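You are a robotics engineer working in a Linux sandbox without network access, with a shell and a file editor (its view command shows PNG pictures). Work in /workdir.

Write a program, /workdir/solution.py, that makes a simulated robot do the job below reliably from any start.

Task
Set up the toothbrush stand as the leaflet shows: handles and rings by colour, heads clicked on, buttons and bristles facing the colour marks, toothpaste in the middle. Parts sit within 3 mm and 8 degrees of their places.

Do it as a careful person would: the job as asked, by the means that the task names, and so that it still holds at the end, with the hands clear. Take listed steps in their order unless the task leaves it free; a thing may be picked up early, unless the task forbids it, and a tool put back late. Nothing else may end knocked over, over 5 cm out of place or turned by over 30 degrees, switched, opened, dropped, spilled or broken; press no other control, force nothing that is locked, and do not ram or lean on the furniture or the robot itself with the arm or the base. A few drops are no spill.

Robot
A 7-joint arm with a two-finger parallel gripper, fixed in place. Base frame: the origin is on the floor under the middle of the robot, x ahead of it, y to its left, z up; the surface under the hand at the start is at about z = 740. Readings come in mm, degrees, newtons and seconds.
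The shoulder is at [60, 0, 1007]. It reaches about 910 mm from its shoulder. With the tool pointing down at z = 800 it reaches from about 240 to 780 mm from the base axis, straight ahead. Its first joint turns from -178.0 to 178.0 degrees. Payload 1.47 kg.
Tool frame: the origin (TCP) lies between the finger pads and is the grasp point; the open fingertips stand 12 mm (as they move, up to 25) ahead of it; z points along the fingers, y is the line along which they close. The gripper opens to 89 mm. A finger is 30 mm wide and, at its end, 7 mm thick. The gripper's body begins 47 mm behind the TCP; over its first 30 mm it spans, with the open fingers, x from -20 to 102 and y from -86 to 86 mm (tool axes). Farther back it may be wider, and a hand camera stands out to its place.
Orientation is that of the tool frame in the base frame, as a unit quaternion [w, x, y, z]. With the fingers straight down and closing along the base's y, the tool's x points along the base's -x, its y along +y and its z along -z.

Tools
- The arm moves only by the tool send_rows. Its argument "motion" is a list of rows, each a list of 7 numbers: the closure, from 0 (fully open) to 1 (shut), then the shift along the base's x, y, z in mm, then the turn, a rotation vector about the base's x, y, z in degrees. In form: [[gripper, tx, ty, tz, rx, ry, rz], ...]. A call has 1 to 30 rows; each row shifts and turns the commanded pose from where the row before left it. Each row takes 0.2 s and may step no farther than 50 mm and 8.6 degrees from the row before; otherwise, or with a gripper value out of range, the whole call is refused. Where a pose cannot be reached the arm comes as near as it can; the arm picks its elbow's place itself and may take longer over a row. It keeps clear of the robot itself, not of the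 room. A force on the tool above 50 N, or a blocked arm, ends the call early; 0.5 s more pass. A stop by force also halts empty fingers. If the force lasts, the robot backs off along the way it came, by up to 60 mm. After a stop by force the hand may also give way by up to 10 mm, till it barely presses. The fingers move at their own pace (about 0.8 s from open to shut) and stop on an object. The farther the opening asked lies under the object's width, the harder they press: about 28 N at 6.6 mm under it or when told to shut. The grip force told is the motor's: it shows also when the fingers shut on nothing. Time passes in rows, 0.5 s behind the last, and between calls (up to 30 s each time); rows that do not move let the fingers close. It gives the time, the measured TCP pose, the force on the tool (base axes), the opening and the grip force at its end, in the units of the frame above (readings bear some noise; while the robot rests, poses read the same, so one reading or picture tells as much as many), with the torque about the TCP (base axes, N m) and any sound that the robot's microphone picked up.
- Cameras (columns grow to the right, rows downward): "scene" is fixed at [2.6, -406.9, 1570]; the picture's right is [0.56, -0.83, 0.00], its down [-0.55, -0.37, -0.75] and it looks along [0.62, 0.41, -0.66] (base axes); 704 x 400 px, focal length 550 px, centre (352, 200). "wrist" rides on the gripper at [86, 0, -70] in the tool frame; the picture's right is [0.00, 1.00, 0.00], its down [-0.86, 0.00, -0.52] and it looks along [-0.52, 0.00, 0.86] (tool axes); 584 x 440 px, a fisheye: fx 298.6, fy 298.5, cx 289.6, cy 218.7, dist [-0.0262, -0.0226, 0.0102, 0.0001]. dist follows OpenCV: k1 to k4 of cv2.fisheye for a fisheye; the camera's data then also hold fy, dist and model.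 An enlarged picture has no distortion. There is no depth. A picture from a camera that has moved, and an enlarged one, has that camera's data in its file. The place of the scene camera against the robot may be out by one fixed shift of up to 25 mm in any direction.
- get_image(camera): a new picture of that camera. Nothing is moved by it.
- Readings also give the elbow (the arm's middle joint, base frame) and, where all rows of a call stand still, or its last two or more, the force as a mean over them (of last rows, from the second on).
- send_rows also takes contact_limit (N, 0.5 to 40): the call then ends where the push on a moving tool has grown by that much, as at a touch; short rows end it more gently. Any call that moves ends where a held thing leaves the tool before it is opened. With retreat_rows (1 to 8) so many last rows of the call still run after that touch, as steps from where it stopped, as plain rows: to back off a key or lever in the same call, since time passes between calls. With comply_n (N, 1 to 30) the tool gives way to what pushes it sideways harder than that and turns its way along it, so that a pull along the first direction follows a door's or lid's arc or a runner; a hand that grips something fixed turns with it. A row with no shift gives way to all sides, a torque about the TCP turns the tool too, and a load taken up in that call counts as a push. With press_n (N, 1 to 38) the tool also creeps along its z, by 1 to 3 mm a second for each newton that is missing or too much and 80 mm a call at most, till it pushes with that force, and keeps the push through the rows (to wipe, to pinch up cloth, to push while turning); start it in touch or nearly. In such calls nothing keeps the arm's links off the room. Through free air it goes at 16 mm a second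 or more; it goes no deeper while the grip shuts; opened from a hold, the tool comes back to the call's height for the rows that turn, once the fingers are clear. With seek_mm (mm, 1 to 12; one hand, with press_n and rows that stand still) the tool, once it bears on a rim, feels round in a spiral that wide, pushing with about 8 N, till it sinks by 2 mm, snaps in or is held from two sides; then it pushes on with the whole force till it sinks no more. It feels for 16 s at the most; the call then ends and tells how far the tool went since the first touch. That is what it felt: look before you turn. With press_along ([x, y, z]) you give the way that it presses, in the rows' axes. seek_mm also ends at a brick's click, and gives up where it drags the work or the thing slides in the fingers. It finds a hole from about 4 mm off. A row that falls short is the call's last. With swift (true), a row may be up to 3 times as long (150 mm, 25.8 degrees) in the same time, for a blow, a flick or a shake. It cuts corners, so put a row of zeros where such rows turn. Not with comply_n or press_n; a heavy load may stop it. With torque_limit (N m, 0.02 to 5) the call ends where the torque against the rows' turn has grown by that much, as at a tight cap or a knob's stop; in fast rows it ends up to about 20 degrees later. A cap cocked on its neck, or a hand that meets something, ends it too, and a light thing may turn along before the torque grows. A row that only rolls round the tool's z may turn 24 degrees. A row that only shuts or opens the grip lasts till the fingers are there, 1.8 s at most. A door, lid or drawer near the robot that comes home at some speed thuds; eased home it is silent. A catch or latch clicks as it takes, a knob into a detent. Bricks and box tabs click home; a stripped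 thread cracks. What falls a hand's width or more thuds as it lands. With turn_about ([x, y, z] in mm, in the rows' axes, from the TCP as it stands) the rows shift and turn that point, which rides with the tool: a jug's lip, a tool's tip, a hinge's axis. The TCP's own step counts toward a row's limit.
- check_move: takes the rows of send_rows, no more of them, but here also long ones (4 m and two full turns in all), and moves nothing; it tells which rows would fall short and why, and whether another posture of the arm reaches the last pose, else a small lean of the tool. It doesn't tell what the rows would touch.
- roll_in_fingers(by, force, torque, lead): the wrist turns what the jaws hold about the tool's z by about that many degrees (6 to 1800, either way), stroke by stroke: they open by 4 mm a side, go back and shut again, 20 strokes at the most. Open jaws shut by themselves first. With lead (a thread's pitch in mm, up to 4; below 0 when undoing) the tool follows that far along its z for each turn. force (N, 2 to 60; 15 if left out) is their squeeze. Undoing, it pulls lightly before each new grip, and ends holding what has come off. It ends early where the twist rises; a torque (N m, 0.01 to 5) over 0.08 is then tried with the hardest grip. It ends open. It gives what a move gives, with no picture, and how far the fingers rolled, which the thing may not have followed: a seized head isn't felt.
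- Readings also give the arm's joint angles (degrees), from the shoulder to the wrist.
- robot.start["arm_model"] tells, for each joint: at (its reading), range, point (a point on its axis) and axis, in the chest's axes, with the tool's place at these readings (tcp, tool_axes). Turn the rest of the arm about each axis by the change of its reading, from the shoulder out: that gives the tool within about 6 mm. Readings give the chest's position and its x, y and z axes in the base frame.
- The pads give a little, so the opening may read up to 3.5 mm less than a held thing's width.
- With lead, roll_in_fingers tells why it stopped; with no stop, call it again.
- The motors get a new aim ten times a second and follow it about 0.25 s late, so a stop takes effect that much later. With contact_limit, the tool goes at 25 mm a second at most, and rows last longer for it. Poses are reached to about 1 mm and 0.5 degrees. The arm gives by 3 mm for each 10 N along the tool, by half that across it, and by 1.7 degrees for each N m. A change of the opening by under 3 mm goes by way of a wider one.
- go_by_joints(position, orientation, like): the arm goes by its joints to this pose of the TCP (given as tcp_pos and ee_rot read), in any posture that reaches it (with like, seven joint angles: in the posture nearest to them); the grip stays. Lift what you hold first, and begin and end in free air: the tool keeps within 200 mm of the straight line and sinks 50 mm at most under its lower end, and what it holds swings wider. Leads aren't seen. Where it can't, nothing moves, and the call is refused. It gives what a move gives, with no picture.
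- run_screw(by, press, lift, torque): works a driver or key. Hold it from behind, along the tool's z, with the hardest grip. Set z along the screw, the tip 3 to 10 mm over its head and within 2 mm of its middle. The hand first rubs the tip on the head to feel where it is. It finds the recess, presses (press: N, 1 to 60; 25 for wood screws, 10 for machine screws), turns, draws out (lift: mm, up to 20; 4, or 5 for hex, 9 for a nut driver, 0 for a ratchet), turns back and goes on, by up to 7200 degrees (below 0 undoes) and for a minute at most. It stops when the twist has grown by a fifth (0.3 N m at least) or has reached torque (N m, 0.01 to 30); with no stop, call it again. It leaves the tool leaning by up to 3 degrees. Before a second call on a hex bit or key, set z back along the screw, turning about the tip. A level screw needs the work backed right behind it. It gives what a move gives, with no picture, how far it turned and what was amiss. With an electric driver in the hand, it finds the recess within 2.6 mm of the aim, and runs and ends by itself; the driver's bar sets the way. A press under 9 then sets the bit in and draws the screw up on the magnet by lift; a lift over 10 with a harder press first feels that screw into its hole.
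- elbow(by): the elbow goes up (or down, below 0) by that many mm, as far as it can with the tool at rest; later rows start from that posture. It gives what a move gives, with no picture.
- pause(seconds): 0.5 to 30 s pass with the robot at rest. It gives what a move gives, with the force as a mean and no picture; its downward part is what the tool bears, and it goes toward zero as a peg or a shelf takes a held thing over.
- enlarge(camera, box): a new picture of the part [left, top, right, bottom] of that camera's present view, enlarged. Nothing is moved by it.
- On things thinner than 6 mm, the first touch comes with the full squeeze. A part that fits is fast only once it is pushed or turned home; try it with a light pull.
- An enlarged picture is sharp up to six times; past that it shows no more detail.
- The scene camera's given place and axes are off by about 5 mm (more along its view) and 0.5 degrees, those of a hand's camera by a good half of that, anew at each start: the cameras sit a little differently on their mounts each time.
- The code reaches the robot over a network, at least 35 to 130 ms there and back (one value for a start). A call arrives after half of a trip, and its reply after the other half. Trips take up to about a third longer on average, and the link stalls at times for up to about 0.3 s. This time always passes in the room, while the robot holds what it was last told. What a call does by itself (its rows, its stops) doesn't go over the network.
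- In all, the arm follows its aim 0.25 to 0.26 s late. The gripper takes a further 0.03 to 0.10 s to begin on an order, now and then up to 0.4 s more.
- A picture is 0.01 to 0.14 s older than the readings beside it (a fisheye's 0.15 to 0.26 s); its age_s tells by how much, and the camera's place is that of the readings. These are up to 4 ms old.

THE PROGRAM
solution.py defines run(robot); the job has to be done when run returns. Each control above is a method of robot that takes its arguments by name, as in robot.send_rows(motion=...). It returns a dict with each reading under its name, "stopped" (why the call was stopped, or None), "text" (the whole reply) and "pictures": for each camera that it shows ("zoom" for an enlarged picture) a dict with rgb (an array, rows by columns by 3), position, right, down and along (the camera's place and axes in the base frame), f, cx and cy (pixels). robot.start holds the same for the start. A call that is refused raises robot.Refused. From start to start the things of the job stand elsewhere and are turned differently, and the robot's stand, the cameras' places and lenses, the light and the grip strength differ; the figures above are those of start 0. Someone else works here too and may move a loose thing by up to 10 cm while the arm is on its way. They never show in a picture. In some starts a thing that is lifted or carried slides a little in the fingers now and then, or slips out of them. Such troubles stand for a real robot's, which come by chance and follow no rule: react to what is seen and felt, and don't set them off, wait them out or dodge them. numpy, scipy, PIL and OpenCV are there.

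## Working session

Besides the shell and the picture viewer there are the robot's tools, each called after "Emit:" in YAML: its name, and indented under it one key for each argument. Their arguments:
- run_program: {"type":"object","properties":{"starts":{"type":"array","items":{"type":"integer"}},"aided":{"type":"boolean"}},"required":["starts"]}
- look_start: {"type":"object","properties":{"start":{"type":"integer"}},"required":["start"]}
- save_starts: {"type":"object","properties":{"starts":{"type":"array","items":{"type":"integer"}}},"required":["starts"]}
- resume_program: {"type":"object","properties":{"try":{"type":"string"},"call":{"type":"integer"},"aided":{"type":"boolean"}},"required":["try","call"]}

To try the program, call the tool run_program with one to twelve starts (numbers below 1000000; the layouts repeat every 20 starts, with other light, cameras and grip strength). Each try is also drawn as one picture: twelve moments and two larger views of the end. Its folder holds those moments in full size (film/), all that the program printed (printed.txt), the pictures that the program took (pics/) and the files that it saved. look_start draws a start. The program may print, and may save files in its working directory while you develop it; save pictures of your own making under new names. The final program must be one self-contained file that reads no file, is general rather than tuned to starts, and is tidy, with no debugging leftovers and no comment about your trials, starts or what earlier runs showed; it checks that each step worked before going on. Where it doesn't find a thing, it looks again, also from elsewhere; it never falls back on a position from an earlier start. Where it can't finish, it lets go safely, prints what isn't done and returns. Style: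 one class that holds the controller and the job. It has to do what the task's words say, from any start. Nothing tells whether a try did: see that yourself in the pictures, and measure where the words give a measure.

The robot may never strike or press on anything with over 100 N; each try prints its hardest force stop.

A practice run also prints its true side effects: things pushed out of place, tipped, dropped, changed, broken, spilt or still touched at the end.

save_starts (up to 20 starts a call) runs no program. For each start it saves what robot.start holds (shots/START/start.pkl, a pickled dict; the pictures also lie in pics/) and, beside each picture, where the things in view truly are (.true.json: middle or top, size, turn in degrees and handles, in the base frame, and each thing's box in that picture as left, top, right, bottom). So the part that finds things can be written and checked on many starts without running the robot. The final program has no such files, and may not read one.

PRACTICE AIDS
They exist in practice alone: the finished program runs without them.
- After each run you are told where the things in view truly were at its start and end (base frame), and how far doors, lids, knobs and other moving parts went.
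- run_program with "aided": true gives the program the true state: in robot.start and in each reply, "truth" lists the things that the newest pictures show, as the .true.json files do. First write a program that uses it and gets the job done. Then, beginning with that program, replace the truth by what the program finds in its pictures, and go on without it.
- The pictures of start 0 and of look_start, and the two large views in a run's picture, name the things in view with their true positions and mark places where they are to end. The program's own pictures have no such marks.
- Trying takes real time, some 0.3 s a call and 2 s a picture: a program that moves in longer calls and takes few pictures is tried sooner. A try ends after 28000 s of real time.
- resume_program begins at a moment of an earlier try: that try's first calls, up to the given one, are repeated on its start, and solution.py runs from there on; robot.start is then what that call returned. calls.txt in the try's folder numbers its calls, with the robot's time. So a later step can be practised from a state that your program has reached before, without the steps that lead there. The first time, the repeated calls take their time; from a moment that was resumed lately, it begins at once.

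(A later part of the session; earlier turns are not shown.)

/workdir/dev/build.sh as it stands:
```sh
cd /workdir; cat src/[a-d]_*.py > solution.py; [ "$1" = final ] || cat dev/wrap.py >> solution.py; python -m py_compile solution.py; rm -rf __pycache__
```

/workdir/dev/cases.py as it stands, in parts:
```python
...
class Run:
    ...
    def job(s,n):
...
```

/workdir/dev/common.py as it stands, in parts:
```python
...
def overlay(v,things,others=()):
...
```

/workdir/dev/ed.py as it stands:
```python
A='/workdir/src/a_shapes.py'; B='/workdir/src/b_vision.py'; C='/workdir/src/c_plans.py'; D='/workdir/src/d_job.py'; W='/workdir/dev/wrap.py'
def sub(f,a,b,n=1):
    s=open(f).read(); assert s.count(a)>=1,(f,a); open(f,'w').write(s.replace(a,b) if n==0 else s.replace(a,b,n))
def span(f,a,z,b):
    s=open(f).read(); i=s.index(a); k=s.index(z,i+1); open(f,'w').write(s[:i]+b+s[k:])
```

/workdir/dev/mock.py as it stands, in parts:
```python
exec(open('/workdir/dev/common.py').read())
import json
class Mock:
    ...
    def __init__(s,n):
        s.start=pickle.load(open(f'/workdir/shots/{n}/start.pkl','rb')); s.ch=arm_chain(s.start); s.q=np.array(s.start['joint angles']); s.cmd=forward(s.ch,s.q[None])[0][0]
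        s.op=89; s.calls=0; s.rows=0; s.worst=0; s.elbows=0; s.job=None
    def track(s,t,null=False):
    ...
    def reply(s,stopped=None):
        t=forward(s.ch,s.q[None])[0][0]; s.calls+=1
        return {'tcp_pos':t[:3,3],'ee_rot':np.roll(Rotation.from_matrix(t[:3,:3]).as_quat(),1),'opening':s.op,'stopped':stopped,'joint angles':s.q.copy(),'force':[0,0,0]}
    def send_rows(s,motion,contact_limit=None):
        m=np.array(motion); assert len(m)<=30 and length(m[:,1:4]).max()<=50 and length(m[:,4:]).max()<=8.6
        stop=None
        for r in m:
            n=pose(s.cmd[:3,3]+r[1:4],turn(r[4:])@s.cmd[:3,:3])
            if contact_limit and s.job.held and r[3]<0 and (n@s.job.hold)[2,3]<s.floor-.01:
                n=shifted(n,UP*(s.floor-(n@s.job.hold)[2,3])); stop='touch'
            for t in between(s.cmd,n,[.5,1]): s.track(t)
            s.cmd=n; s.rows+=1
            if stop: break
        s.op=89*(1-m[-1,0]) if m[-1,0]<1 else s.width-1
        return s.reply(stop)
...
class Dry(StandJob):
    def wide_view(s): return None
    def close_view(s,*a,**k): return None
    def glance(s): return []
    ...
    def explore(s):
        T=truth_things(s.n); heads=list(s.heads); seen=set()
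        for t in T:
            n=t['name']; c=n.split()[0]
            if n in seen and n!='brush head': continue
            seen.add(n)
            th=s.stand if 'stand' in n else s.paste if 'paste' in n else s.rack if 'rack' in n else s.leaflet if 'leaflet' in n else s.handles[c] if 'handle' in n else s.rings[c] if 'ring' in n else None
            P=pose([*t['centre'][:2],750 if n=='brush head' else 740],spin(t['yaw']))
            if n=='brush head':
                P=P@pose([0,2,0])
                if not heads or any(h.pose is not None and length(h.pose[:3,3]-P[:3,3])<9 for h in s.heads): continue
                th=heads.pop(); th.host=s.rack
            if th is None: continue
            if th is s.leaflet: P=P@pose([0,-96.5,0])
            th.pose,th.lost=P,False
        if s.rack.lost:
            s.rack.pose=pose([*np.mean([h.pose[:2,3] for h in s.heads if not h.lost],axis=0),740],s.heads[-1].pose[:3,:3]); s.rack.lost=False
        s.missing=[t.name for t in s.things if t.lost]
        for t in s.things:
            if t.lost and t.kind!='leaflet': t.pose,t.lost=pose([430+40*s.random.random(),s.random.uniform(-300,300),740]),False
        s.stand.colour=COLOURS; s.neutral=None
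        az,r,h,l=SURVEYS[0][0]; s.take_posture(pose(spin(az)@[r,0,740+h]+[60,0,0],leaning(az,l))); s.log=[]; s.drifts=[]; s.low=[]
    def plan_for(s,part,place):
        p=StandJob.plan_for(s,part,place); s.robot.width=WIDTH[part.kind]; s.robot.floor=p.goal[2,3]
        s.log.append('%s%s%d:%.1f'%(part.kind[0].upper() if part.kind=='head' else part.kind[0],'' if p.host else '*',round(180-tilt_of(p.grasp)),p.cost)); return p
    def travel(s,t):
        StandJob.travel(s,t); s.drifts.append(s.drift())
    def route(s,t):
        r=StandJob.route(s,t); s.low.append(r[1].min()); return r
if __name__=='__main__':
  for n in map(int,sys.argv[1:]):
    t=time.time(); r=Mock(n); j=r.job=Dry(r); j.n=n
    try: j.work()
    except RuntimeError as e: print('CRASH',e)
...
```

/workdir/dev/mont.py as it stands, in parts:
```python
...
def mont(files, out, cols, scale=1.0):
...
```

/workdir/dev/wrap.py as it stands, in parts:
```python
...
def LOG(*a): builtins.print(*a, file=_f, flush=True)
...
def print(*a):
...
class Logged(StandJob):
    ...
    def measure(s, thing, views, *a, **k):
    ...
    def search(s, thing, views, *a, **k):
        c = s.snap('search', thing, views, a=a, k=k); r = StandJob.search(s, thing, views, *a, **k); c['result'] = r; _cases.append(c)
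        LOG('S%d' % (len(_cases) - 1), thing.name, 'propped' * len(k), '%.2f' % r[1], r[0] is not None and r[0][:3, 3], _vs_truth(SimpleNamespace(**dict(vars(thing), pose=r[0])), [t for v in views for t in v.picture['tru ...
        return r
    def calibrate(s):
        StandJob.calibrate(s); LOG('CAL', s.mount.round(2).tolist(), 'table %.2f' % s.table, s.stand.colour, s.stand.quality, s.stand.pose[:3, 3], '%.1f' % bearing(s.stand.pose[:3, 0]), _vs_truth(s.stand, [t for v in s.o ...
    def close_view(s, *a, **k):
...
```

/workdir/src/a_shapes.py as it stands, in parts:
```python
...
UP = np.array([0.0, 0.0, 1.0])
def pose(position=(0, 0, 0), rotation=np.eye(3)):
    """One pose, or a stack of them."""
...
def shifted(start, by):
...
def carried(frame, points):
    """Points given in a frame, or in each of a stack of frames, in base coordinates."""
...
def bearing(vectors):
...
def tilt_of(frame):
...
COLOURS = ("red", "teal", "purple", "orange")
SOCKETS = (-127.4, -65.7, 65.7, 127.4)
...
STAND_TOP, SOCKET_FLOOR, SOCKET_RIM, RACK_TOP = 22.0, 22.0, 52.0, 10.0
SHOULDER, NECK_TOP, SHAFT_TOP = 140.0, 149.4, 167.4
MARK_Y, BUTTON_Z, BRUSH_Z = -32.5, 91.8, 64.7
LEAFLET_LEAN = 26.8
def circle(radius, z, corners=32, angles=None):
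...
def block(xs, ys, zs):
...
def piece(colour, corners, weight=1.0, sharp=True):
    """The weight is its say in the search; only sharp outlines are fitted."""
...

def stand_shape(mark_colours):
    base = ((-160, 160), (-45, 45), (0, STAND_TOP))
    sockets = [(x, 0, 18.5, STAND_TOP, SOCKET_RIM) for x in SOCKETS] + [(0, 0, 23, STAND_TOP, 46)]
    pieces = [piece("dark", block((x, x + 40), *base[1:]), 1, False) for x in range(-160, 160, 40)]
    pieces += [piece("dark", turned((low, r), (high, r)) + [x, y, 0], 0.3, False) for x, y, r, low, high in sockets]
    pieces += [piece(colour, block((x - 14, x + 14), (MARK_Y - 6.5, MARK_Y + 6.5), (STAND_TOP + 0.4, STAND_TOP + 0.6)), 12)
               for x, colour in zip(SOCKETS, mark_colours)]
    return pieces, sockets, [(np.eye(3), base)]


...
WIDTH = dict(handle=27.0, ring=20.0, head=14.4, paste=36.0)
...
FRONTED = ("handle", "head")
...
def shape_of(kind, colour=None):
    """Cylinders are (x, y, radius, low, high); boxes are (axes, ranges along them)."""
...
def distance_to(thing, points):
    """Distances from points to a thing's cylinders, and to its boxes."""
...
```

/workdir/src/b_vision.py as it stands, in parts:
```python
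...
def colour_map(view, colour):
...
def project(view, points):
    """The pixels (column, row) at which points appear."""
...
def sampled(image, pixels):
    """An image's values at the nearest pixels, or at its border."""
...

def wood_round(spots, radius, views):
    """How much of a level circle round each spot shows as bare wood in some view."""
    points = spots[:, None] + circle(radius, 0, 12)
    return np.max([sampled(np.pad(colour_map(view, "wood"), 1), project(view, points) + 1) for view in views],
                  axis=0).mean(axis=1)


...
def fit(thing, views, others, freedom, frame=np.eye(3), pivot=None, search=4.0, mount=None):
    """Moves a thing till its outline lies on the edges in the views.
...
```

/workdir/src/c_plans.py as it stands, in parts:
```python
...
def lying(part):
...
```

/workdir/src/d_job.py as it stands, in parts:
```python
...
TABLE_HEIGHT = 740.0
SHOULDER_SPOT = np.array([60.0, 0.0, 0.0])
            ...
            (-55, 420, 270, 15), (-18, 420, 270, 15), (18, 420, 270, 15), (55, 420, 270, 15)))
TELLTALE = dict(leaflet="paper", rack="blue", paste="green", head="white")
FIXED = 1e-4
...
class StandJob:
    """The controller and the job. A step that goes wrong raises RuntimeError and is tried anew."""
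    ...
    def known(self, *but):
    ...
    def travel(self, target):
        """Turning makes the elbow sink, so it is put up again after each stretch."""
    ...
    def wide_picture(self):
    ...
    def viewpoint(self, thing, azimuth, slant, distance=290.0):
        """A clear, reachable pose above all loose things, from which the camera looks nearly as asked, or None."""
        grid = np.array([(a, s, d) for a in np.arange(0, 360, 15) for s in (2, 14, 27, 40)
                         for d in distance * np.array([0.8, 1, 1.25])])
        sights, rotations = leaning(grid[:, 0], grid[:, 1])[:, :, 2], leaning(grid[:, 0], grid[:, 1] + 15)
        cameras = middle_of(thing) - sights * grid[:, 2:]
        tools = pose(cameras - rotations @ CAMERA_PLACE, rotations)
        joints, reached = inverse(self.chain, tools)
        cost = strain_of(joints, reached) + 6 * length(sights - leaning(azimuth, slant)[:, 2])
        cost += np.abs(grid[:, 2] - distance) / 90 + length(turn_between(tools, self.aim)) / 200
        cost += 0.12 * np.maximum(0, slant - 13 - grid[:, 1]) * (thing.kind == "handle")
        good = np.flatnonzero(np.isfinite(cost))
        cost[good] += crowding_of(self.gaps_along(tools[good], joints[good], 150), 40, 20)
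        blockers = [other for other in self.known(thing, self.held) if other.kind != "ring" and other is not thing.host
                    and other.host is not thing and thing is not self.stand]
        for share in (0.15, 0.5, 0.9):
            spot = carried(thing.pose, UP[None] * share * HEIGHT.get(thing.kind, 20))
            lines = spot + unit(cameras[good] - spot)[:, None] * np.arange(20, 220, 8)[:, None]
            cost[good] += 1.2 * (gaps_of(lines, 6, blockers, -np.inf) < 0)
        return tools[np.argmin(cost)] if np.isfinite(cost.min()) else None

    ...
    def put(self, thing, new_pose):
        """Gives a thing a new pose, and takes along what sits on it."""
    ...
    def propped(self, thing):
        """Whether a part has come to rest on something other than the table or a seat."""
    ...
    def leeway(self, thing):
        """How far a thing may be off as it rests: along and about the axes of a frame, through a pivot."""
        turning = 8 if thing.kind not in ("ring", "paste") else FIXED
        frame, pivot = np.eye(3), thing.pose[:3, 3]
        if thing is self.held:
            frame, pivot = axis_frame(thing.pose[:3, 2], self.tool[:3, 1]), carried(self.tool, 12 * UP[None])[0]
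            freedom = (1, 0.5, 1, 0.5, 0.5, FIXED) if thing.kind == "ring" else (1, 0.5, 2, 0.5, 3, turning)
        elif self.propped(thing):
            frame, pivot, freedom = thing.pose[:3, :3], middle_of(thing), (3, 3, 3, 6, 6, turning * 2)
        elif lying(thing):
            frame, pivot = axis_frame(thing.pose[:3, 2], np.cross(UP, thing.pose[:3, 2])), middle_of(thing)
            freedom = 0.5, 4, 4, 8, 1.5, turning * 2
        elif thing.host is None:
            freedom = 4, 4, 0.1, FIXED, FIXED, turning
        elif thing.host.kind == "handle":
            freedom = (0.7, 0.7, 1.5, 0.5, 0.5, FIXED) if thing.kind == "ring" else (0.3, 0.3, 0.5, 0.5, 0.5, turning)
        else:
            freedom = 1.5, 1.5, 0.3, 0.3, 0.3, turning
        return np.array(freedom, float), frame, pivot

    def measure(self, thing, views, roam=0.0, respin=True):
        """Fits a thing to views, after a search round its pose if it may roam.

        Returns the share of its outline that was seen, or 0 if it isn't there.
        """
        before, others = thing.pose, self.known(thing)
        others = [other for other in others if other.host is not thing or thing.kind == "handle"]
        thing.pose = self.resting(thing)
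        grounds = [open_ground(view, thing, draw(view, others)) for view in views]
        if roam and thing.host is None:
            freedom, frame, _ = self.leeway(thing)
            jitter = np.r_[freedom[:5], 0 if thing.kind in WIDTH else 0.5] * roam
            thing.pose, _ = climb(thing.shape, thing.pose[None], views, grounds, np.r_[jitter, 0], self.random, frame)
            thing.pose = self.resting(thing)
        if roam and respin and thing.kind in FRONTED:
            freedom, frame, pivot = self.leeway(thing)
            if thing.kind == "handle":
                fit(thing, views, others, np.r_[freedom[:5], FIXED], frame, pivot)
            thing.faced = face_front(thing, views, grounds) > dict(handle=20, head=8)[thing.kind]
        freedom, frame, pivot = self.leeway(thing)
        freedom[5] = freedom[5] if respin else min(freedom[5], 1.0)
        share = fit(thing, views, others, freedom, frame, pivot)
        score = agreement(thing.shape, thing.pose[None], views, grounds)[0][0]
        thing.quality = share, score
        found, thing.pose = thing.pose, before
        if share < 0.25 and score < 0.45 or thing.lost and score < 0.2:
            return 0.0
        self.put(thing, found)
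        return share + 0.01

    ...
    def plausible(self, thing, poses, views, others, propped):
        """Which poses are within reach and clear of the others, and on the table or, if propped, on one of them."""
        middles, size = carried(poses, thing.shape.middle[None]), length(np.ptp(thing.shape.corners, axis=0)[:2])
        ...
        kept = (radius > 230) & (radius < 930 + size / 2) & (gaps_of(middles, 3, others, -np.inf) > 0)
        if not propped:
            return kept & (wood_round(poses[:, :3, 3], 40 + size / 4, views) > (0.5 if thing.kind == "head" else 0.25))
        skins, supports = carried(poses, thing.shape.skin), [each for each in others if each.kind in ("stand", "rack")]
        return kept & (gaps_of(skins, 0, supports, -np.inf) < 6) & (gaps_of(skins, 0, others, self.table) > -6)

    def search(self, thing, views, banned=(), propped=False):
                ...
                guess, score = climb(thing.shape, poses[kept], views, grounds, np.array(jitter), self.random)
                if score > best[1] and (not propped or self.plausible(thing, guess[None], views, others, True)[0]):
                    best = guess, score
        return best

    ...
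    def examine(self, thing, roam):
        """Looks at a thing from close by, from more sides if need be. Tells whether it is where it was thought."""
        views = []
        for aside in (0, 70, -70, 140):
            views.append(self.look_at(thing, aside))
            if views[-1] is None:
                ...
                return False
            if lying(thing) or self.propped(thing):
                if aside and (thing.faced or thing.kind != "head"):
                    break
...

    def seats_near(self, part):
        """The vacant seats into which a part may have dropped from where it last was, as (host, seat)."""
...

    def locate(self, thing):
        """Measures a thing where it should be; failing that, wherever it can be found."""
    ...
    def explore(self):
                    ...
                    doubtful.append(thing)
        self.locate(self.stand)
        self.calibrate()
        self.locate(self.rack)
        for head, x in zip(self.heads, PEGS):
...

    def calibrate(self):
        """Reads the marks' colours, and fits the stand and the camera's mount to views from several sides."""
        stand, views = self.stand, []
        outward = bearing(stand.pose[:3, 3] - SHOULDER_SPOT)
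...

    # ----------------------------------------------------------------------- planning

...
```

View /workdir/view/a.png

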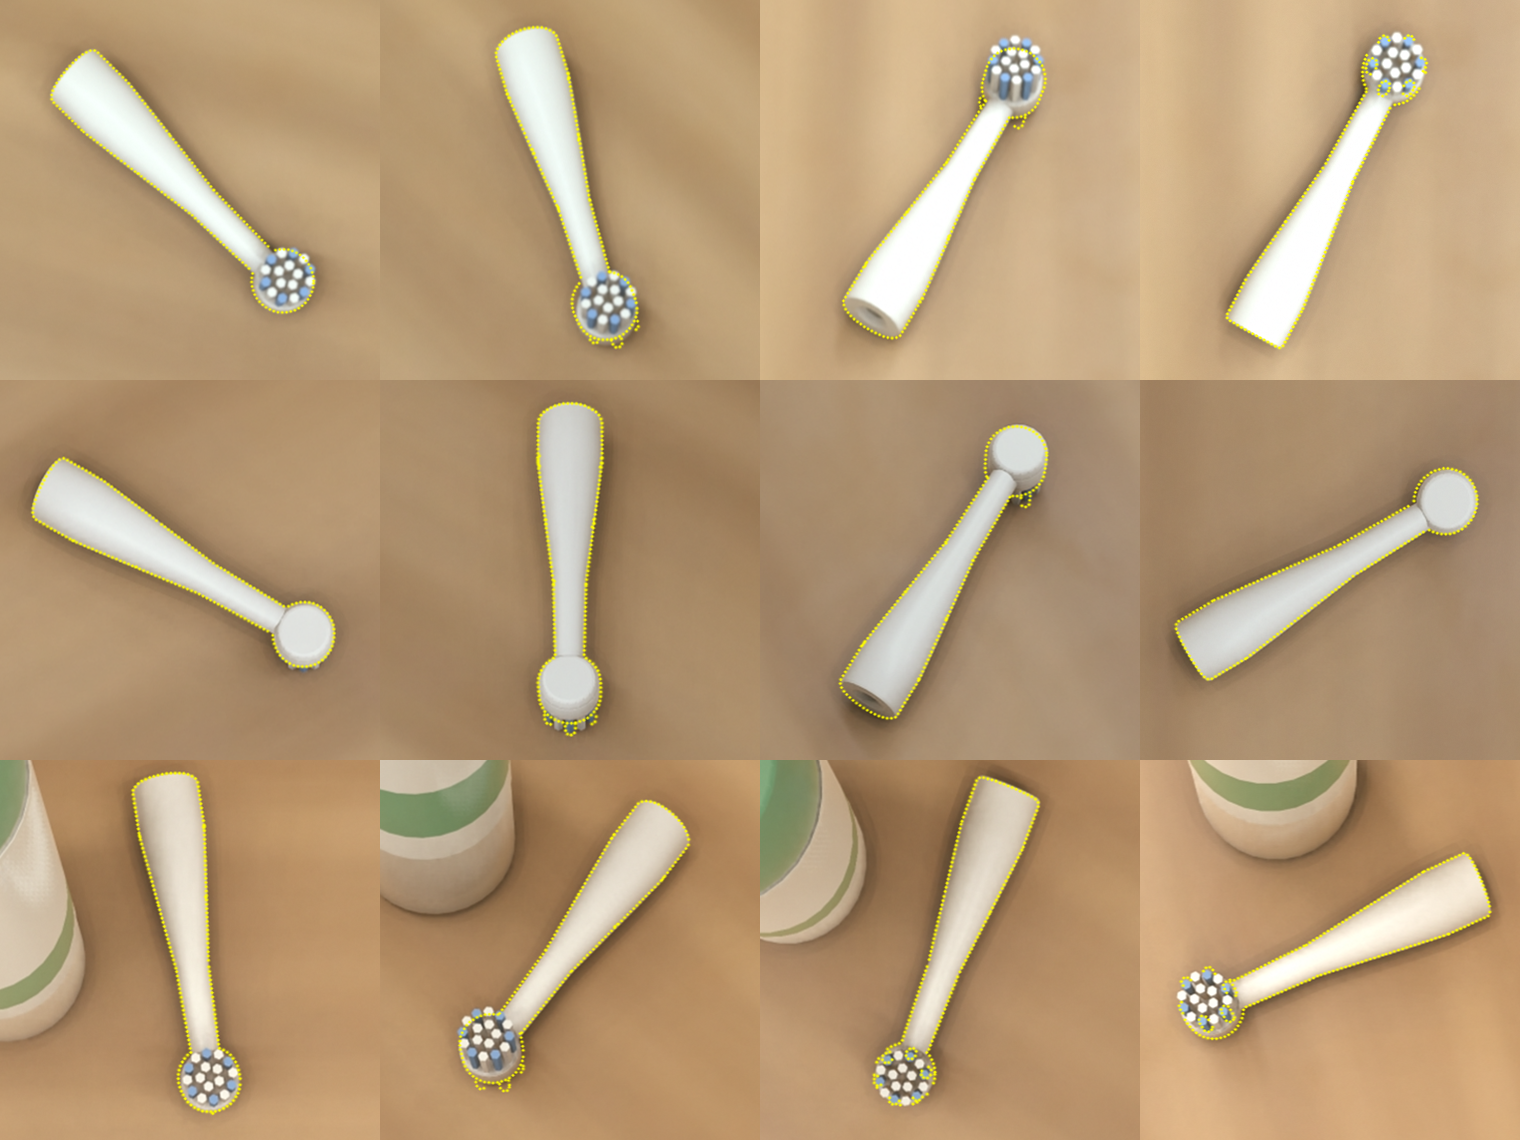

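```bash
cd /workdir && python - <<'EOF'
exec(open('/workdir/dev/ed.py').read())
sub(D,'''        if share < 0.25 and score < 0.45 or thing.lost and score < 0.2:
            return 0.0
''','''        there = (share > 0.25 or score > 0.45) and (score > 0.2 or not thing.lost)
        if not (share > 0.5 if thing.lost and thing.kind == "head" else there):
            return 0.0
''')
span(D,'''            if lying(thing) or self.propped(thing):
                if aside''','''    def seats_near''','''            fallen = lying(thing) or self.propped(thing)
            if len(views) > 1 if fallen else thing.faced or thing.kind not in FRONTED:
                break
        thing.lost = False
        return True

''')
sub(D,'''        views = []
        for aside in (0, 70, -70, 140):
            views.append(self.look_at''','''        if thing is self.stand:
            return self.calibrate(roam)
        views = []
        for aside in (0, 70, -70, 140):
            views.append(self.look_at''')
sub(D,'''        self.locate(self.stand)
        self.calibrate()
''','''        self.locate(self.stand)
''')
span(D,'''    def calibrate(self):''','''    # ----------------------------------------------------------------------- planning''','''    def read_marks(self, views):
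        """Finds out which colour each of the stand's sockets is marked with."""
        patches = carried(self.stand.pose, MARKS.mean(axis=1))[:, None] + circle(4, 0, 8)
        likes = sum(np.array([sampled(colour_map(view, colour), project(view, patches)).mean(axis=1)
                              for colour in COLOURS]).T for view in views)
        self.stand.colour = tuple(COLOURS[index] for index in linear_sum_assignment(-likes)[1])
        self.stand.shape = shape_of("stand", self.stand.colour)

    def calibrate(self, roam):
        """Fits the stand and the camera's mount to views from several sides. Tells whether the stand was there."""
        stand, views, before = self.stand, [], self.stand.pose
        outward = bearing(stand.pose[:3, 3] - SHOULDER_SPOT)
        for aside, slant, distance in STAND_VIEWS:
            target = self.viewpoint(stand, outward + aside, slant, distance)
            if target is None:
                return False
            self.travel(target)
            views.append(self.close_view(carried(stand.pose, MARKS.reshape(-1, 3)), margin=26))
        if not self.measure(stand, views, roam):
            return False
        if not self.places:
            self.read_marks(views)
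        before, views = stand.pose, views + self.overview
        for search, rise in ((10, 5), (3, 5), (3, FIXED)):
            if rise == FIXED and abs(stand.pose[2, 3] - TABLE_HEIGHT) < 3:
                stand.pose = pose([*stand.pose[:2, 3], TABLE_HEIGHT], stand.pose[:3, :3])
            freedom = 10, 10, rise, FIXED, FIXED, 3
            share = fit(stand, views, self.known(stand), freedom, search=search, mount=self.mount)
        stand.quality = share, 0
        found, stand.pose = stand.pose, before
        self.put(stand, found)
        for thing in self.known(stand):
            if thing.host is None and thing is not self.held:
                self.put(thing, shifted(thing.pose, UP * (found[2, 3] - self.table)))
        self.table, stand.lost = found[2, 3], share < 0.3
        return not stand.lost

''')
sub(D,'stand, views, before = self.stand, [], self.stand.pose','stand, views = self.stand, []')
sub(D,'''TELLTALE =''','''# Views of the stand: how far round it from straight ahead, how slanted, and from how far.
STAND_VIEWS = ((0, 10, 300), (-80, 40, 300), (-60, 2, 240), (0, 40, 380), (60, 2, 240), (80, 40, 300))
TELLTALE =''')
sub(A,'''    pieces += [piece(colour, block((x - 14, x + 14), (MARK_Y - 6.5, MARK_Y + 6.5), (STAND_TOP + 0.4, STAND_TOP + 0.6)), 12)
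               for x, colour in zip(SOCKETS, mark_colours)]
''','''    pieces += [piece(colour, corners, 12) for corners, colour in zip(MARKS, mark_colours)]
''')
sub(A,'''def stand_shape(''','''MARKS = np.array([block((x - 14, x + 14), (-39, -26), (STAND_TOP + 0.4, STAND_TOP + 0.6)) for x in SOCKETS])


def stand_shape(''')
sub(A,'MARK_Y, BUTTON_Z, BRUSH_Z = -32.5, 91.8, 64.7','BUTTON_Z, BRUSH_Z = 91.8, 64.7')
sub(D,'''                    and other.host is not thing and thing is not self.stand]''','''                    and other.host is not thing and thing is not self.stand]''')
# wood round a head
sub(B,'''def wood_round(spots, radius, views):
    """How much of a level circle round each spot shows as bare wood in some view."""
    points = spots[:, None] + circle(radius, 0, 12)
    return np.max([sampled(np.pad(colour_map(view, "wood"), 1), project(view, points) + 1) for view in views],
                  axis=0).mean(axis=1)
''','''def wood_round(spots, radius, views, things=()):
    """How much of a level circle round each spot shows as bare wood in some view, or lies by one of the things."""
    points = spots[:, None] + circle(radius, 0, 12)
    wood = [sampled(np.pad(colour_map(view, "wood"), 1), project(view, points) + 1) for view in views]
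    return np.max(wood + [np.minimum(*distance_to(thing, points)) < 8 for thing in things], axis=0).mean(axis=1)
''')
sub(D,'''        if not propped:
            return kept & (wood_round(poses[:, :3, 3], 40 + size / 4, views) > (0.5 if thing.kind == "head" else 0.25))
''','''        if not propped and thing.kind == "head":
            neighbours = [other for other in others if other is not self.leaflet]
            return kept & (wood_round(middles[:, 0] * [1, 1, 0] + UP * self.table, 48, views, neighbours) > 0.78)
        if not propped:
            return kept & (wood_round(poses[:, :3, 3], 40 + size / 4, views) > 0.25)
''')
sub(D,'if score > best[1] and (not propped or self.plausible(thing, guess[None], views, others, True)[0]):','if score > best[1] and self.plausible(thing, guess[None], views, others, propped)[0]:')
sub(D,'(1, 0.5, 2, 0.5, 3, turning)','(1, 0.5, 2, 0.5, 3, turning)')
sub(D,'''        turning = 8 if thing.kind not in ("ring", "paste") else FIXED
''','''        turning = 8 if thing.kind not in ("ring", "paste") else FIXED
        if thing is self.held and thing.kind == "handle":
            turning = 2
''')
sub(W,'''    def calibrate(s):
        StandJob.calibrate(s); LOG(''','''    def calibrate(s, roam):
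        r = StandJob.calibrate(s, roam); LOG(''')
sub(W,'''for t in v.picture['truth'] or []]))
    def close_view''','''for t in v.picture['truth'] or []])); return r
    def close_view''')
EOF
sh dev/build.sh; cat > /tmp/v.py <<'EOF'
exec(open('/workdir/dev/cases.py').read())
for run,ns in (('016_start11',(251,260,289,292,308,349)),('016_start13',(277,280,343,392)),('016_start4',(225,234,237,286,325))):
    R=Run(run)
    for n in ns:
        j,t,V,c=R.job(n); banned=[]; out=[]
        for k in range(3):
            g,s=j.search(t,V,banned)
            if g is None: break
            m=carried(g,t.shape.middle[None])[0]; banned.append(m); out.append('%.2f %s'%(s,m.round().astype(int)))
        print(run,n,len(V),*out,flush=True)
EOF
export OMP_NUM_THREADS=1 OPENBLAS_NUM_THREADS=1; timeout 550 python /tmp/v.py
```

```text
016_start11 251 2
016_start11 260 12 0.77 [ 439 -278  747] 0.59 [ 555 -235  746] 0.45 [ 447 -270  750]
016_start11 289 2
016_start11 292 12 0.74 [ 555 -233  747] 0.50 [ 559 -224  747] 0.16 [ 629 -384  776]
016_start11 308 12 0.74 [ 555 -233  747] 0.50 [ 559 -224  747] 0.16 [ 629 -384  776]
016_start11 349 2 0.10 [816 119 747]
016_start13 277 2
016_start13 280 12 0.66 [ 536 -476  747] 0.31 [ 526 -484  746] 0.16 [ 552 -465  746]
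016_start13 343 12 0.37 [ 530 -482  747] 0.66 [ 537 -476  747] 0.12 [ 561 -467  749]
016_start13 392 2
016_start4 225 2 0.17 [601  17 749] 0.15 [593  -7 776] 0.10 [573  38 776]
016_start4 234 12 0.60 [ 537 -252  747]
016_start4 237 12 0.60 [ 537 -252  747]
016_start4 286 12 0.41 [ 545 -250  746] 0.58 [ 538 -252  747] 0.40 [ 532 -253  747]
016_start4 325 2 0.15 [593  -7 776] 0.14 [595  23 749]
```

```bash
cd /workdir && python - <<'EOF'
exec(open('/workdir/dev/ed.py').read())
M='/workdir/dev/mock.py'
sub(M,"'force':[0,0,0]}","'force':[0,0,0],'text':s.text}")
sub(M,"s.job=None","s.job=None; s.text=''; s.j4=[]")
sub(M,"        stop=None\n","        stop=None; s.text='snap' if contact_limit==17 else ''\n")
sub(M,"            s.cmd=n; s.rows+=1\n","            s.cmd=n; s.rows+=1; s.j4.append(s.q[3])\n")
sub(M,"    def wide_view(s): return None\n","    def wide_picture(s): return None\n")
sub(M,"th=heads.pop(); th.host=s.rack","th=heads.pop(); th.host=s.rack; th.seat=[0,0,0]")
sub(M,"        s.stand.colour=COLOURS;","        for h in s.heads:\n            if h.host: h.seat=(np.linalg.inv(s.rack.pose)@h.pose)[:3,3]\n        s.stand.colour=COLOURS;")
span(M,"    def plan_for(s,part,place):","    def travel(s,t):",'''    def plan_for(s,part,place):
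        p=StandJob.plan_for(s,part,place)
        if p: s.last=p
        return p
    def grip(s,part,grasp):
        p=s.last; s.robot.width=WIDTH[part.kind]; s.robot.floor=p.goal[2,3]; s.robot.j4=[]; StandJob.grip(s,part,grasp)
    def let_go(s,part):
        StandJob.let_go(s,part); p=s.last; j4=min(s.robot.j4)
        s.log.append('%s%s%d:%.1f%s'%(part.kind[0].upper() if part.kind=='head' else part.kind[0],'' if p.host else '*',round(180-tilt_of(p.grasp)),p.cost,'(%d)'%j4 if j4<56 else ''))
    def calibrate(s,roam): return True
''')
EOF
sh dev/build.sh; cat dev/common.py | head -8; export OMP_NUM_THREADS=1 OPENBLAS_NUM_THREADS=1; (timeout 560 python dev/mock.py 0 1 2 3 4 5 6 7 8 9 > /tmp/m1 2>&1 & timeout 560 python dev/mock.py 10 11 12 13 14 15 16 17 18 19 > /tmp/m2 2>&1; wait); cat /tmp/m1 /tmp/m2 | sed 's/miss.*drift/drift/' | cut -c1-230
```

```text
import pickle,glob,time,sys,os
sys.path.insert(0,'/workdir/dev')
for _f in sorted(glob.glob('/workdir/src/[a-d]_*.py')): exec(compile(open(_f).read(),_f,'exec'))
from mont import mont
np.set_printoptions(precision=2,suppress=True,linewidth=170)
def qR(q): return Rotation.from_quat([q[1],q[2],q[3],q[0]]).as_matrix()
def oldview(p,neutral,mount=np.zeros(6)):
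    v=new_view(p,neutral,pose(p['tcp'],qR(p['rot'])),p['opening']); aim_view(v,mount); return v
Traceback (most recent call last):
  File "/workdir/dev/mock.py", line 96, in <module>
    try: j.work()
         ~~~~~~^^
  File "/workdir/src/d_job.py", line 813, in work
    self.set_up()
    ~~~~~~~~~~~^^
  File "/workdir/src/d_job.py", line 804, in set_up
    self.attempt(self.fill, place)
    ~~~~~~~~~~~~^^^^^^^^^^^^^^^^^^
  File "/workdir/src/d_job.py", line 788, in attempt
    action()
    ~~~~~~^^
  File "/workdir/src/d_job.py", line 786, in <lambda>
    for action in (lambda: step(*arguments), self.recover, self.recover, self.recover):
                           ~~~~^^^^^^^^^^^^
  File "/workdir/src/d_job.py", line 745, in fill
    self.check(place)
    ~~~~~~~~~~^^^^^^^
  File "/workdir/src/d_job.py", line 718, in check
    self.locate(place.part)
    ~~~~~~~~~~~^^^^^^^^^^^^
  File "/workdir/src/d_job.py", line 429, in locate
    for guess in self.guesses(thing):
                 ~~~~~~~~~~~~^^^^^^^
  File "/workdir/src/d_job.py", line 373, in guesses
    views = self.survey(stations) if stations else self.broad_views()
                                                   ~~~~~~~~~~~~~~~~^^
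  File "/workdir/src/d_job.py", line 190, in broad_views
    return [self.enlarged((across, -0.3), 0.5) for across in (-0.44, 0.44)]
            ~~~~~~~~~~~~~^^^^^^^^^^^^^^^^^^^^^
  File "/workdir/src/d_job.py", line 187, in enlarged
    return self.view_of(self.robot.enlarge(camera="wrist", box=box)["pictures"]["zoom"])
                        ^^^^^^^^^^^^^^^^^^
AttributeError: 'Mock' object has no attribute 'enlarge'
Traceback (most recent call last):
  File "/workdir/dev/mock.py", line 96, in <module>
    try: j.work()
         ~~~~~~^^
  File "/workdir/src/d_job.py", line 813, in work
    self.set_up()
    ~~~~~~~~~~~^^
  File "/workdir/src/d_job.py", line 804, in set_up
    self.attempt(self.fill, place)
    ~~~~~~~~~~~~^^^^^^^^^^^^^^^^^^
  File "/workdir/src/d_job.py", line 788, in attempt
    action()
    ~~~~~~^^
  File "/workdir/src/d_job.py", line 786, in <lambda>
    for action in (lambda: step(*arguments), self.recover, self.recover, self.recover):
                           ~~~~^^^^^^^^^^^^
  File "/workdir/src/d_job.py", line 745, in fill
    self.check(place)
    ~~~~~~~~~~^^^^^^^
  File "/workdir/src/d_job.py", line 718, in check
    self.locate(place.part)
    ~~~~~~~~~~~^^^^^^^^^^^^
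  File "/workdir/src/d_job.py", line 429, in locate
    for guess in self.guesses(thing):
                 ~~~~~~~~~~~~^^^^^^^
  File "/workdir/src/d_job.py", line 373, in guesses
    views = self.survey(stations) if stations else self.broad_views()
                                                   ~~~~~~~~~~~~~~~~^^
  File "/workdir/src/d_job.py", line 190, in broad_views
    return [self.enlarged((across, -0.3), 0.5) for across in (-0.44, 0.44)]
            ~~~~~~~~~~~~~^^^^^^^^^^^^^^^^^^^^^
  File "/workdir/src/d_job.py", line 187, in enlarged
    return self.view_of(self.robot.enlarge(camera="wrist", box=box)["pictures"]["zoom"])
                        ^^^^^^^^^^^^^^^^^^
AttributeError: 'Mock' object has no attribute 'enlarge'
```

```bash
cd /workdir && sed -i 's/def close_view(s,\*a,\*\*k): return None/def close_view(s,*a,**k): return 1/' dev/mock.py; export OMP_NUM_THREADS=1 OPENBLAS_NUM_THREADS=1; (timeout 560 python dev/mock.py 0 1 2 3 4 5 6 7 8 9 > /tmp/m1 2>&1 & timeout 560 python dev/mock.py 10 11 12 13 14 15 16 17 18 19 > /tmp/m2 2>&1; wait); cat /tmp/m1 /tmp/m2 | grep -v 'is set up' | sed 's/calls.*drift/drift/' | cut -c1-250 | tail -30
```

```text
  File "/workdir/src/d_job.py", line 788, in attempt
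    action()
    ~~~~~~^^
  File "/workdir/src/d_job.py", line 786, in <lambda>
    for action in (lambda: step(*arguments), self.recover, self.recover, self.recover):
                           ~~~~^^^^^^^^^^^^
  File "/workdir/src/d_job.py", line 742, in fill
    place.part = self.easiest_head(place)
                 ~~~~~~~~~~~~~~~~~^^^^^^^
  File "/workdir/src/d_job.py", line 586, in easiest_head
    plans = [None if head.lost else self.plan_for(head, place) for head in free]
                                    ~~~~~~~~~~~~~^^^^^^^^^^^^^
  File "/workdir/dev/mock.py", line 80, in plan_for
    p=StandJob.plan_for(s,part,place)
  File "/workdir/src/d_job.py", line 572, in plan_for
    goals, costs = self.table_goals(part, np.eye(3))
                   ~~~~~~~~~~~~~~~~^^^^^^^^^^^^^^^^^
  File "/workdir/src/d_job.py", line 557, in table_goals
    bare = np.minimum(*[wood_round(spots, radius, self.overview) for radius in (20, 45)])
                        ~~~~~~~~~~^^^^^^^^^^^^^^^^^^^^^^^^^^^^^^
  File "/workdir/src/b_vision.py", line 160, in wood_round
    return np.max(wood + [np.minimum(*distance_to(thing, points)) < 8 for thing in things], axis=0).mean(axis=1)
           ~~~~~~^^^^^^^^^^^^^^^^^^^^^^^^^^^^^^^^^^^^^^^^^^^^^^^^^^^^^^^^^^^^^^^^^^^^^^^^^^^^^^^^^^
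    return _wrapreduction(a, np.maximum, 'max', axis, None, out,
                          keepdims=keepdims, initial=initial, where=where)
    return ufunc.reduce(obj, axis, dtype, out, **passkwargs)
           ~~~~~~~~~~~~^^^^^^^^^^^^^^^^^^^^^^^^^^^^^^^^^^^^^
ValueError: zero-size array to reduction operation maximum which has no identity
```

```bash
cd /workdir && sed -i 's/^import json$/import json\nwood_round=lambda spots,*a: np.ones(len(spots))/' dev/mock.py; cat > dev/m20.sh <<'EOF'
cd /workdir; export OMP_NUM_THREADS=1 OPENBLAS_NUM_THREADS=1; (timeout 560 python dev/mock.py 0 1 2 3 4 5 6 7 8 9 > /tmp/m1 2>&1 & timeout 560 python dev/mock.py 10 11 12 13 14 15 16 17 18 19 > /tmp/m2 2>&1; wait); cat /tmp/m1 /tmp/m2 | grep -v 'is set up' | sed 's/miss.*drift/drift/; s/ r[0-9]*:0\.[0-9] / /g; s/ r[0-9]*:0\.[0-9] / /g' | cut -c1-250 | tail -30
EOF
sh dev/m20.sh
```

```text
0 87s drift [17 18 72] gap [11 13] h18:0.4 h*18:6.2 h18:0.4 h18:0.4 h30:0.8(48) r15:1.6(54) r15:1.0 r15:1.1 r15:1.1 H40:2.6 H40:1.8 H40:1.8 H40:1.9 p45:1.4
1 84s drift [18 28 31] gap [12 12] h18:0.2 h18:4.4(47) h18:0.2 h30:0.2(54) r15:1.0 r15:1.5 r15:1.3 r15:1.4 H40:2.0 H40:1.9 H40:2.1(55) H40:1.9 p30:1.8
2 95s drift [18 18 19] gap [12 12] h30:0.7(53) h18:0.8 h18:1.1 h18:1.2 r15:1.6 r15:1.6 r15:1.7 r15:1.5 H30:1.7 H30:1.8 H30:2.4(47) H30:1.9 p45:2.1
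3 144s drift [17 17 18] gap [11 15] h30:1.7 h18:0.7 h18:0.2 h18:0.4 r35:2.2(55) r25:1.5 r15:1.0 r15:1.2 H40:2.1 H40:2.2 H40:2.5 H40:2.2 p45:1.4
4 104s drift [17 17 49] gap [11 12] h18:0.3 h*30:6.5(51) h18:0.4 h18:1.0 h18:0.7 r15:2.1(55) r15:1.1 r15:0.9(48) r15:1.3 H40:1.9 H30:1.8 H30:2.1(45) H30:1.7 p45:1.9
10 100s drift [17 17 18] gap [ 4 12] h30:0.9(49) h18:0.5(51) h30:2.8 h18:0.5 r35:2.1(45) r25:1.7(51) r15:1.0 r15:1.3 H40:3.1(45) H40:2.2 H40:2.4 H40:2.0 p45:0.9(46)
11 154s drift [17 17 18] gap [11 11] h18:2.6 h18:2.3(47) h18:1.1 h18:1.4 r15:1.1 r15:1.3 r15:1.0 r15:1.3(55) H*40:9.5 H30:1.5 H*40:9.4 H20:1.2 H*40:9.0(51) H20:1.3 H*20:8.6 H20:1.5 p30:2.2
12 126s drift [18 18 18] gap [12 15] h18:0.7 h18:0.5 h18:0.4 h18:0.8 r15:0.8(42) r15:1.0 r15:1.2 H*30:9.5 H40:2.6 H40:3.2(51) H40:3.2 H30:2.0 p45:1.3
13 156s drift [17 17 41] gap [ 6 12] h18:1.6 h18:1.2 h18:1.4 h18:1.2(53) r15:1.5 r15:1.1 r15:1.2 r15:1.1 H40:2.4 H30:2.3 H30:2.2 H30:1.7 p30:2.1
```

```bash
cd /workdir && grep -E '^   \.4(0[5-9]|[12][0-9]|3[0-7]) ' runs/016_start13/log.txt | grep -v send_rows2\  | sed 's/F \[[^]]*\]//; s/stopped in.*//' | cut -c1-130; grep -B40 'fell short' runs/016_start13/log.txt | grep PLAN | tail -4 | head -1; grep -E '^   \.(5[6-9]|6[0-9]) ' runs/016_start14/log.txt | sed 's/F \[[^]]*\]//; s/stopped in.*//' | cut -c1-130
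```

```text
   .407 send_rows27 t798 r941 4 [724.5, 117.2, 964.0]  op 13.2 q [-18  52  30  54  17  82 -99] 
   .411 send_rows5 t803 r952 4 [727.1, 115.1, 964.0]  op 13.2 q [-18  56  31  48  18  85 -99] 
   .412 send_rows19 t805 r955 4 [727.6, 114.4, 958.5]  op 13.2 q [ -18   56   31   49   18   84 -100] 
   .413 send_rows6 t807 r958  [727.2, 114.0, 974.9]  op 13.2 q [-17  56  31  46  18  87 -98] 
   .415 send_rows4 t809 r963 4 [724.1, 116.2, 964.0]  op 13.2 q [ -18   54   31   51   19   84 -100] 
   .422 send_rows19 t817 r977 4 [724.3, 116.5, 958.3]  op 13.2 q [ -18   55   31   51   19   84 -100] 
   .423 send_rows6 t818 r980  [724.1, 116.0, 974.6]  op 13.2 q [-18  55  31  48  18  86 -99] 
   .425 send_rows4 t821 r985 4 [724.7, 119.5, 964.0]  op 13.2 q [ -18   55   31   51   18   84 -100] 
   .427 send_rows4 t823 r991 4 [726.6, 116.9, 963.8]  op 13.2 q [ -18   57   32   47   19   86 -100] 
   .429 send_rows3 t825 r996 4 [724.6, 119.5, 963.6]  op 13.2 q [-18  56  31  49  18  85 -99] 
   .436 send_rows19 t834 r1010 4 [725.2, 119.9, 950.4]  op 13.2 q [ -18   55   31   52   19   82 -101] 
   .437 send_rows21 t838 r1018 17 [725.4, 120.6, 940.3]  op 13.2 q [ -19   56   31   53   19   81 -101] 
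PLAN head to purple handle lean 30 cost 2.3 [708.7  60.6 911.5]
   .56 send_rows1 t122 r216  [635.8, 386.7, 932.8]  op 40.7 q [ 19  48  10  58  24  73 -93] 
   .57 send_rows15 t125 r218 5 [623.1, 422.2, 869.1]  op 40.7 q [ 22  52  11  62  24  65 -93] 
   .58 send_rows2 t126 r218  [623.2, 422.0, 869.3]  op 40.7 q [ 22  52  11  62  24  65 -93] 
   .59 send_rows2 t127 r219  [623.6, 422.5, 868.8]  op 40.7 q [ 22  52  11  62  24  65 -93] 
   .60 send_rows2 t128 r220  [622.5, 423.2, 869.0]  op 40.7 q [ 22  52  11  62  24  64 -93] 
   .61 send_rows2 t129 r220  [623.5, 422.8, 868.6]  op 40.7 q [ 22  52  11  62  24  65 -93] 
   .62 send_rows1 t130 r221  [623.1, 423.2, 868.6]  op 23.5 q [ 22  52  11  62  24  65 -93] 
   .63 send_rows3 t131 r223  [623.2, 422.8, 883.5]  op 23.5 q [ 22  51  11  61  24  67 -92] 
   .64 send_rows15 t145 r248  [619.4, 258.7, 946.5]  op 23.5 q [ 23  25  -3  89  15  61 -47] 
   .65 send_rows12 t148 r251  [709.5, 165.8, 945.8]  op 23.5 q [ 29  33 -18  80   4  56   1] 
   .66 send_rows16 t152 r255  [837.5, 74.2, 935.7]  op 23.5 q [ 25  59 -32  48   6  56  46] 
   .67 elbow0 t153 r256  [837.8, 73.4, 936.1]  op 23.5 q [ 21  57 -23  48  -4  56  50] 
   .69 send_rows12 t158 r263 4 [836.0, 75.0, 925.6]  op 23.5 q [ 17  70 -24  24  -2  72  55] 
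```

```bash
cd /workdir && grep -v '^   \.' runs/016_start13/log.txt | grep -B12 -m1 'fell short' | cut -c1-200; grep -v '^   \.' runs/016_start4/log.txt | grep -A12 'PLAN head to red' | cut -c1-200 | tail -12; grep -E 'red handle' runs/016_start4/log.txt | cut -c1-170 | tail -14
```

```text
M155 head on rack P89 f1595 ok q 0.80 0.38 moved [ 0.1 -0.2 -0. ] [0.1 0.  0.1] faced err [ 0.2 -0.7 -0.3] yaw 0 tilt 0/0
H157 head ['0.00', '0.00', '0.00', '0.00', '0.00'] was err [ 0.5  3.4 -2.3] yaw 23 tilt 0/6 now err [ 0.5  3.4 -2.3] yaw 23 tilt 0/6 host q0.90 err [ 0.6 -5.  -0.3] yaw -0 tilt 0/0
H164 head ['0.00', '0.00', '0.00', '0.00', '0.00'] was err [ 1.2  4.1 -2.8] yaw 23 tilt 0/6 now err [ 1.2  4.1 -2.8] yaw 23 tilt 0/6 host q0.90 err [ 1.4 -0.3 -0.3] yaw -0 tilt 0/0
H171 head ['0.00', '0.00', '0.00', '0.00', '0.00'] was err [ 1.1  3.3 -2. ] yaw 23 tilt 0/6 now err [ 1.1  3.3 -2. ] yaw 23 tilt 0/6 host q0.75 err [ 1.1 -0.3 -0.3] yaw -0 tilt 0/0
H178 head ['0.00', '0.00', '0.00', '0.00', '0.00'] was err [ 1.3  3.9 -2.1] yaw 23 tilt 0/6 now err [ 1.3  3.9 -2.1] yaw 23 tilt 0/6 host q0.68 err [ 0.7 -4.7 -0.3] yaw -0 tilt 0/0
H185 head ['0.60', '0.68'] was err [ 0.7  3.3 -2.8] yaw 22 tilt 0/6 now err [ 0.4  2.4 -2.5] yaw 1 tilt 1/6 host q0.85 err [ 1.5  0.2 -0.3] yaw -0 tilt 0/0
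H189 head ['0.77', '0.73', '0.68', '0.62', '0.81'] was err [-0.5  2.6 -1.9] yaw 1 tilt 0/5 now err [-0.9  0.9 -1.4] yaw 0 tilt 2/5 host q0.64 err [ 3.5 -4.1 -0.3] yaw -0 tilt 1/0
H196 head ['0.82', '0.82'] was err [-0.1  1.5 -1.7] yaw 0 tilt 0/3 now err [-0.1  1.2 -1.5] yaw 0 tilt 0/3 host q0.91 err [ 1.3 -0.5 -0.3] yaw -0 tilt 0/0
H200 head ['0.81', '0.82'] was err [-0.5  0.6 -1.3] yaw 0 tilt 0/3 now err [-0.5  0.6 -1.3] yaw -0 tilt 0/3 host q0.89 err [ 0.9 -0.2 -0.3] yaw -0 tilt 0/0
H204 head ['0.80', '0.81'] was err [-0.1  0.2 -1.8] yaw 0 tilt 0/2 now err [ 0.   0.4 -2. ] yaw 0 tilt 0/2 host q0.91 err [ 1.  -0.3 -0.3] yaw -0 tilt 0/0
H208 head ['0.84', '0.83'] was err [-0.4  0.9 -1.6] yaw 0 tilt 0/3 now err [-0.2 -0.1 -1.7] yaw -0 tilt 2/3 host q0.32 err [ 2.7 -3.8 -0.3] yaw -0 tilt 0/0
H212 head ['0.79', '0.79'] was err [-0.2  0.2 -1.9] yaw 0 tilt 0/1 now err [-0.4  0.9 -2. ] yaw 1 tilt 1/1 host q0.82 err [ 1.3 -0.4 -0.3] yaw -0 tilt 0/0
PRINT Setback: the arm fell short of its aim.
FIT red head [0.2 0.3 0.3 8.3]
M219 head on handle P134 f1723 ok q 0.77 0.30 moved [ 0.3  0.3 -0.2] [-0.4  0.  -0.1] faced err [1.1 0.2 0.2] yaw -0 tilt 1/0
M221 red handle on stand P135 f1352 ok q 0.87 0.68 moved [0.4 1.1 0. ] [ 0.1 -0.1 -1.3] faced err [ 0.  -0.4 -0.3] yaw 1 tilt 0/0
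M222 head on handle P135 f1352 ok q 0.77 0.54 moved [ 0.4 -0.   0.5] [-0.1  0.1 -0.7] faced err [0.  0.5 0.5] yaw 0 tilt 0/0
FIT red head [0.2 0.3 0.3 4.7]
M224 orange handle on stand P136 f954 ok q 0.89 0.66 moved [-0.3 -2.4 -0.1] [ 0.2  0.  -0.4] faced err [ 0.2 -2.5 -0.3] yaw 1 tilt 0/0
S225 head  0.57 [ 958.2 -234.1  746.5] err [ 209.6 -159.7 -197.9] yaw 109 tilt 88/0
M227 head  P139 f1558 ok q 0.27 0.64 moved [ 3.6 -9.9  0.9] [142.2  -7.2  -3.8]  err [ 213.2 -166.3 -201.5] yaw -76 tilt 90/0
M229 head  P140 f1519 ok q 0.27 0.65 moved [ 3.2 -0.2 -0.1] [ 0.7  0.  -0.2]  err [ 216.4 -166.3 -201.5] yaw -77 tilt 90/0
M231 head  P141 f1611 ok q 0.23 0.71 moved [ 3.  -1.3  0.1] [-0.9 -0.1 -1.1]  err [ 219.4 -167.  -201.5] yaw -78 tilt 90/0
M233 head  P142 f1615 ok q 0.12 0.65 moved [ 2.2 -0.1 -0.5] [7.2 0.2 2.5]  err [ 221.5 -168.5 -201.5] yaw -75 tilt 89/0
S234 head  0.69 [ 797.6 -241.6  740. ] err [  84.4 -168.4 -171.3] yaw 12 tilt 0/0
M57 red handle  P42 f1420 ok q 0.95 0.61 moved [0.6 0.2 0. ] [-0.  0.  0.] faced err [ 0.2  0.1 -0.3] yaw 1 tilt 0/0
H59 red handle ['0.59'] was err [ 0.9  0.1 -0.2] yaw -0 tilt 0/1 now err [0.1 0.1 0.6] yaw 0 tilt 1/1
H61 red handle ['0.58'] was err [0.9 0.1 0.3] yaw 1 tilt 0/0 now err [ 1.2  0.4 -0.1] yaw 2 tilt 0/0
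M63 red handle on stand P45 f961 ok q 0.89 0.71 moved [-0.3 -0.6  0. ] [ 0.3 -0.1 -2.1] faced err [ 0.2 -0.3 -0.3] yaw -0 tilt 0/0
FIT red handle [0.7 0.  0.3 2.1]
PLAN red ring to red handle lean 15 cost 1.3 [530.5 -14.9 902. ]
M144 red handle on stand P98 f966 ok q 0.89 0.69 moved [-0.4 -0.2  0. ] [-0.1  0.  -0.1] faced err [ 0.  -0.4 -0.2] yaw -0 tilt 0/0
PLAN red ring to red handle lean 15 cost 1.3 [530.3 -14.8 902.1]
M159 red handle on stand P107 f1823 ok q 0.90 0.55 moved [-0.7 -0.  -0. ] [0.2 0.  0.4] faced err [-0.  -0.  -0.3] yaw 0 tilt 0/0
PLAN head to red handle lean 30 cost 1.7 [530.1 -14.5 911.5]
PLAN head to red handle lean 30 cost 1.7 [530.1 -14.5 911.5]
M216 red handle on stand P132 f1349 ok q 0.90 0.65 moved [ 0.5 -0.6  0. ] [-0.1 -0.2 -0.1] faced err [-0.2 -1.4 -0.3] yaw -1 tilt 0/0
PLAN head to red handle lean 20 cost 1.0 [530.1 -14.7 911.4]
M221 red handle on stand P135 f1352 ok q 0.87 0.68 moved [0.4 1.1 0. ] [ 0.1 -0.1 -1.3] faced err [ 0.  -0.4 -0.3] yaw 1 tilt 0/0
```

```bash
cd /workdir && grep -v '^   \.' runs/016_start4/log.txt | grep -A8 'PLAN head to red' | cut -c1-200 | head -12 | tail -9; cat > /tmp/v.py <<'EOF'
exec(open('/workdir/dev/cases.py').read())
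ims=[]
for run,ns in (('016_start13',(155,157,185)),('016_start4',(206,208,212))):
    R=Run(run)
    for n in ns:
        j,t,V,c=R.job(n); v=V[-1]; t.pose=c.get('result',t.pose)
        ims.append(overlay(v,[t],j.known(t)))
mont(ims,'/workdir/view/a.png',3,.85)
EOF
timeout 200 python /tmp/v.py
```

```text
PLAN head to red handle lean 30 cost 1.7 [530.1 -14.5 911.5]
M206 head on rack P129 f1823 ok q 0.80 0.26 moved [-0.4 -0.2 -0.1] [ 0.  -0.1 -0.2] faced err [ 0.3  0.8 -0.3] yaw 0 tilt 0/0
H208 head ['0.56', '0.56'] was err [ 0.1 -0.1  0.3] yaw -0 tilt 0/1 now err [-0.6  0.3 -1.3] yaw -0 tilt 1/1 host q0.75 err [-0.   0.3 -0.2] yaw 0 tilt 0/0
H212 head ['0.56', '0.56'] was err [-0.2  0.7 -1.9] yaw -1 tilt 0/0 now err [-0.3  0.1 -1.6] yaw -1 tilt 0/0 host q0.82 err [-0.4  0.1 -0.3] yaw 0 tilt 0/0
M216 red handle on stand P132 f1349 ok q 0.90 0.65 moved [ 0.5 -0.6  0. ] [-0.1 -0.2 -0.1] faced err [-0.2 -1.4 -0.3] yaw -1 tilt 0/0
M217 head on handle P132 f1349 ok q 0.78 0.50 moved [0.1 0.1 0.3] [-0.3  0.  12.1] faced err [ 0.8 -0.3  0.4] yaw -0 tilt 0/0
FIT red head [0.2 0.3 0.3 8.3]
G 562 [] leaflet 0.38/0.3 stand 0.33/0.8
PLAN head to red handle lean 20 cost 1.0 [530.1 -14.7 911.4]
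```

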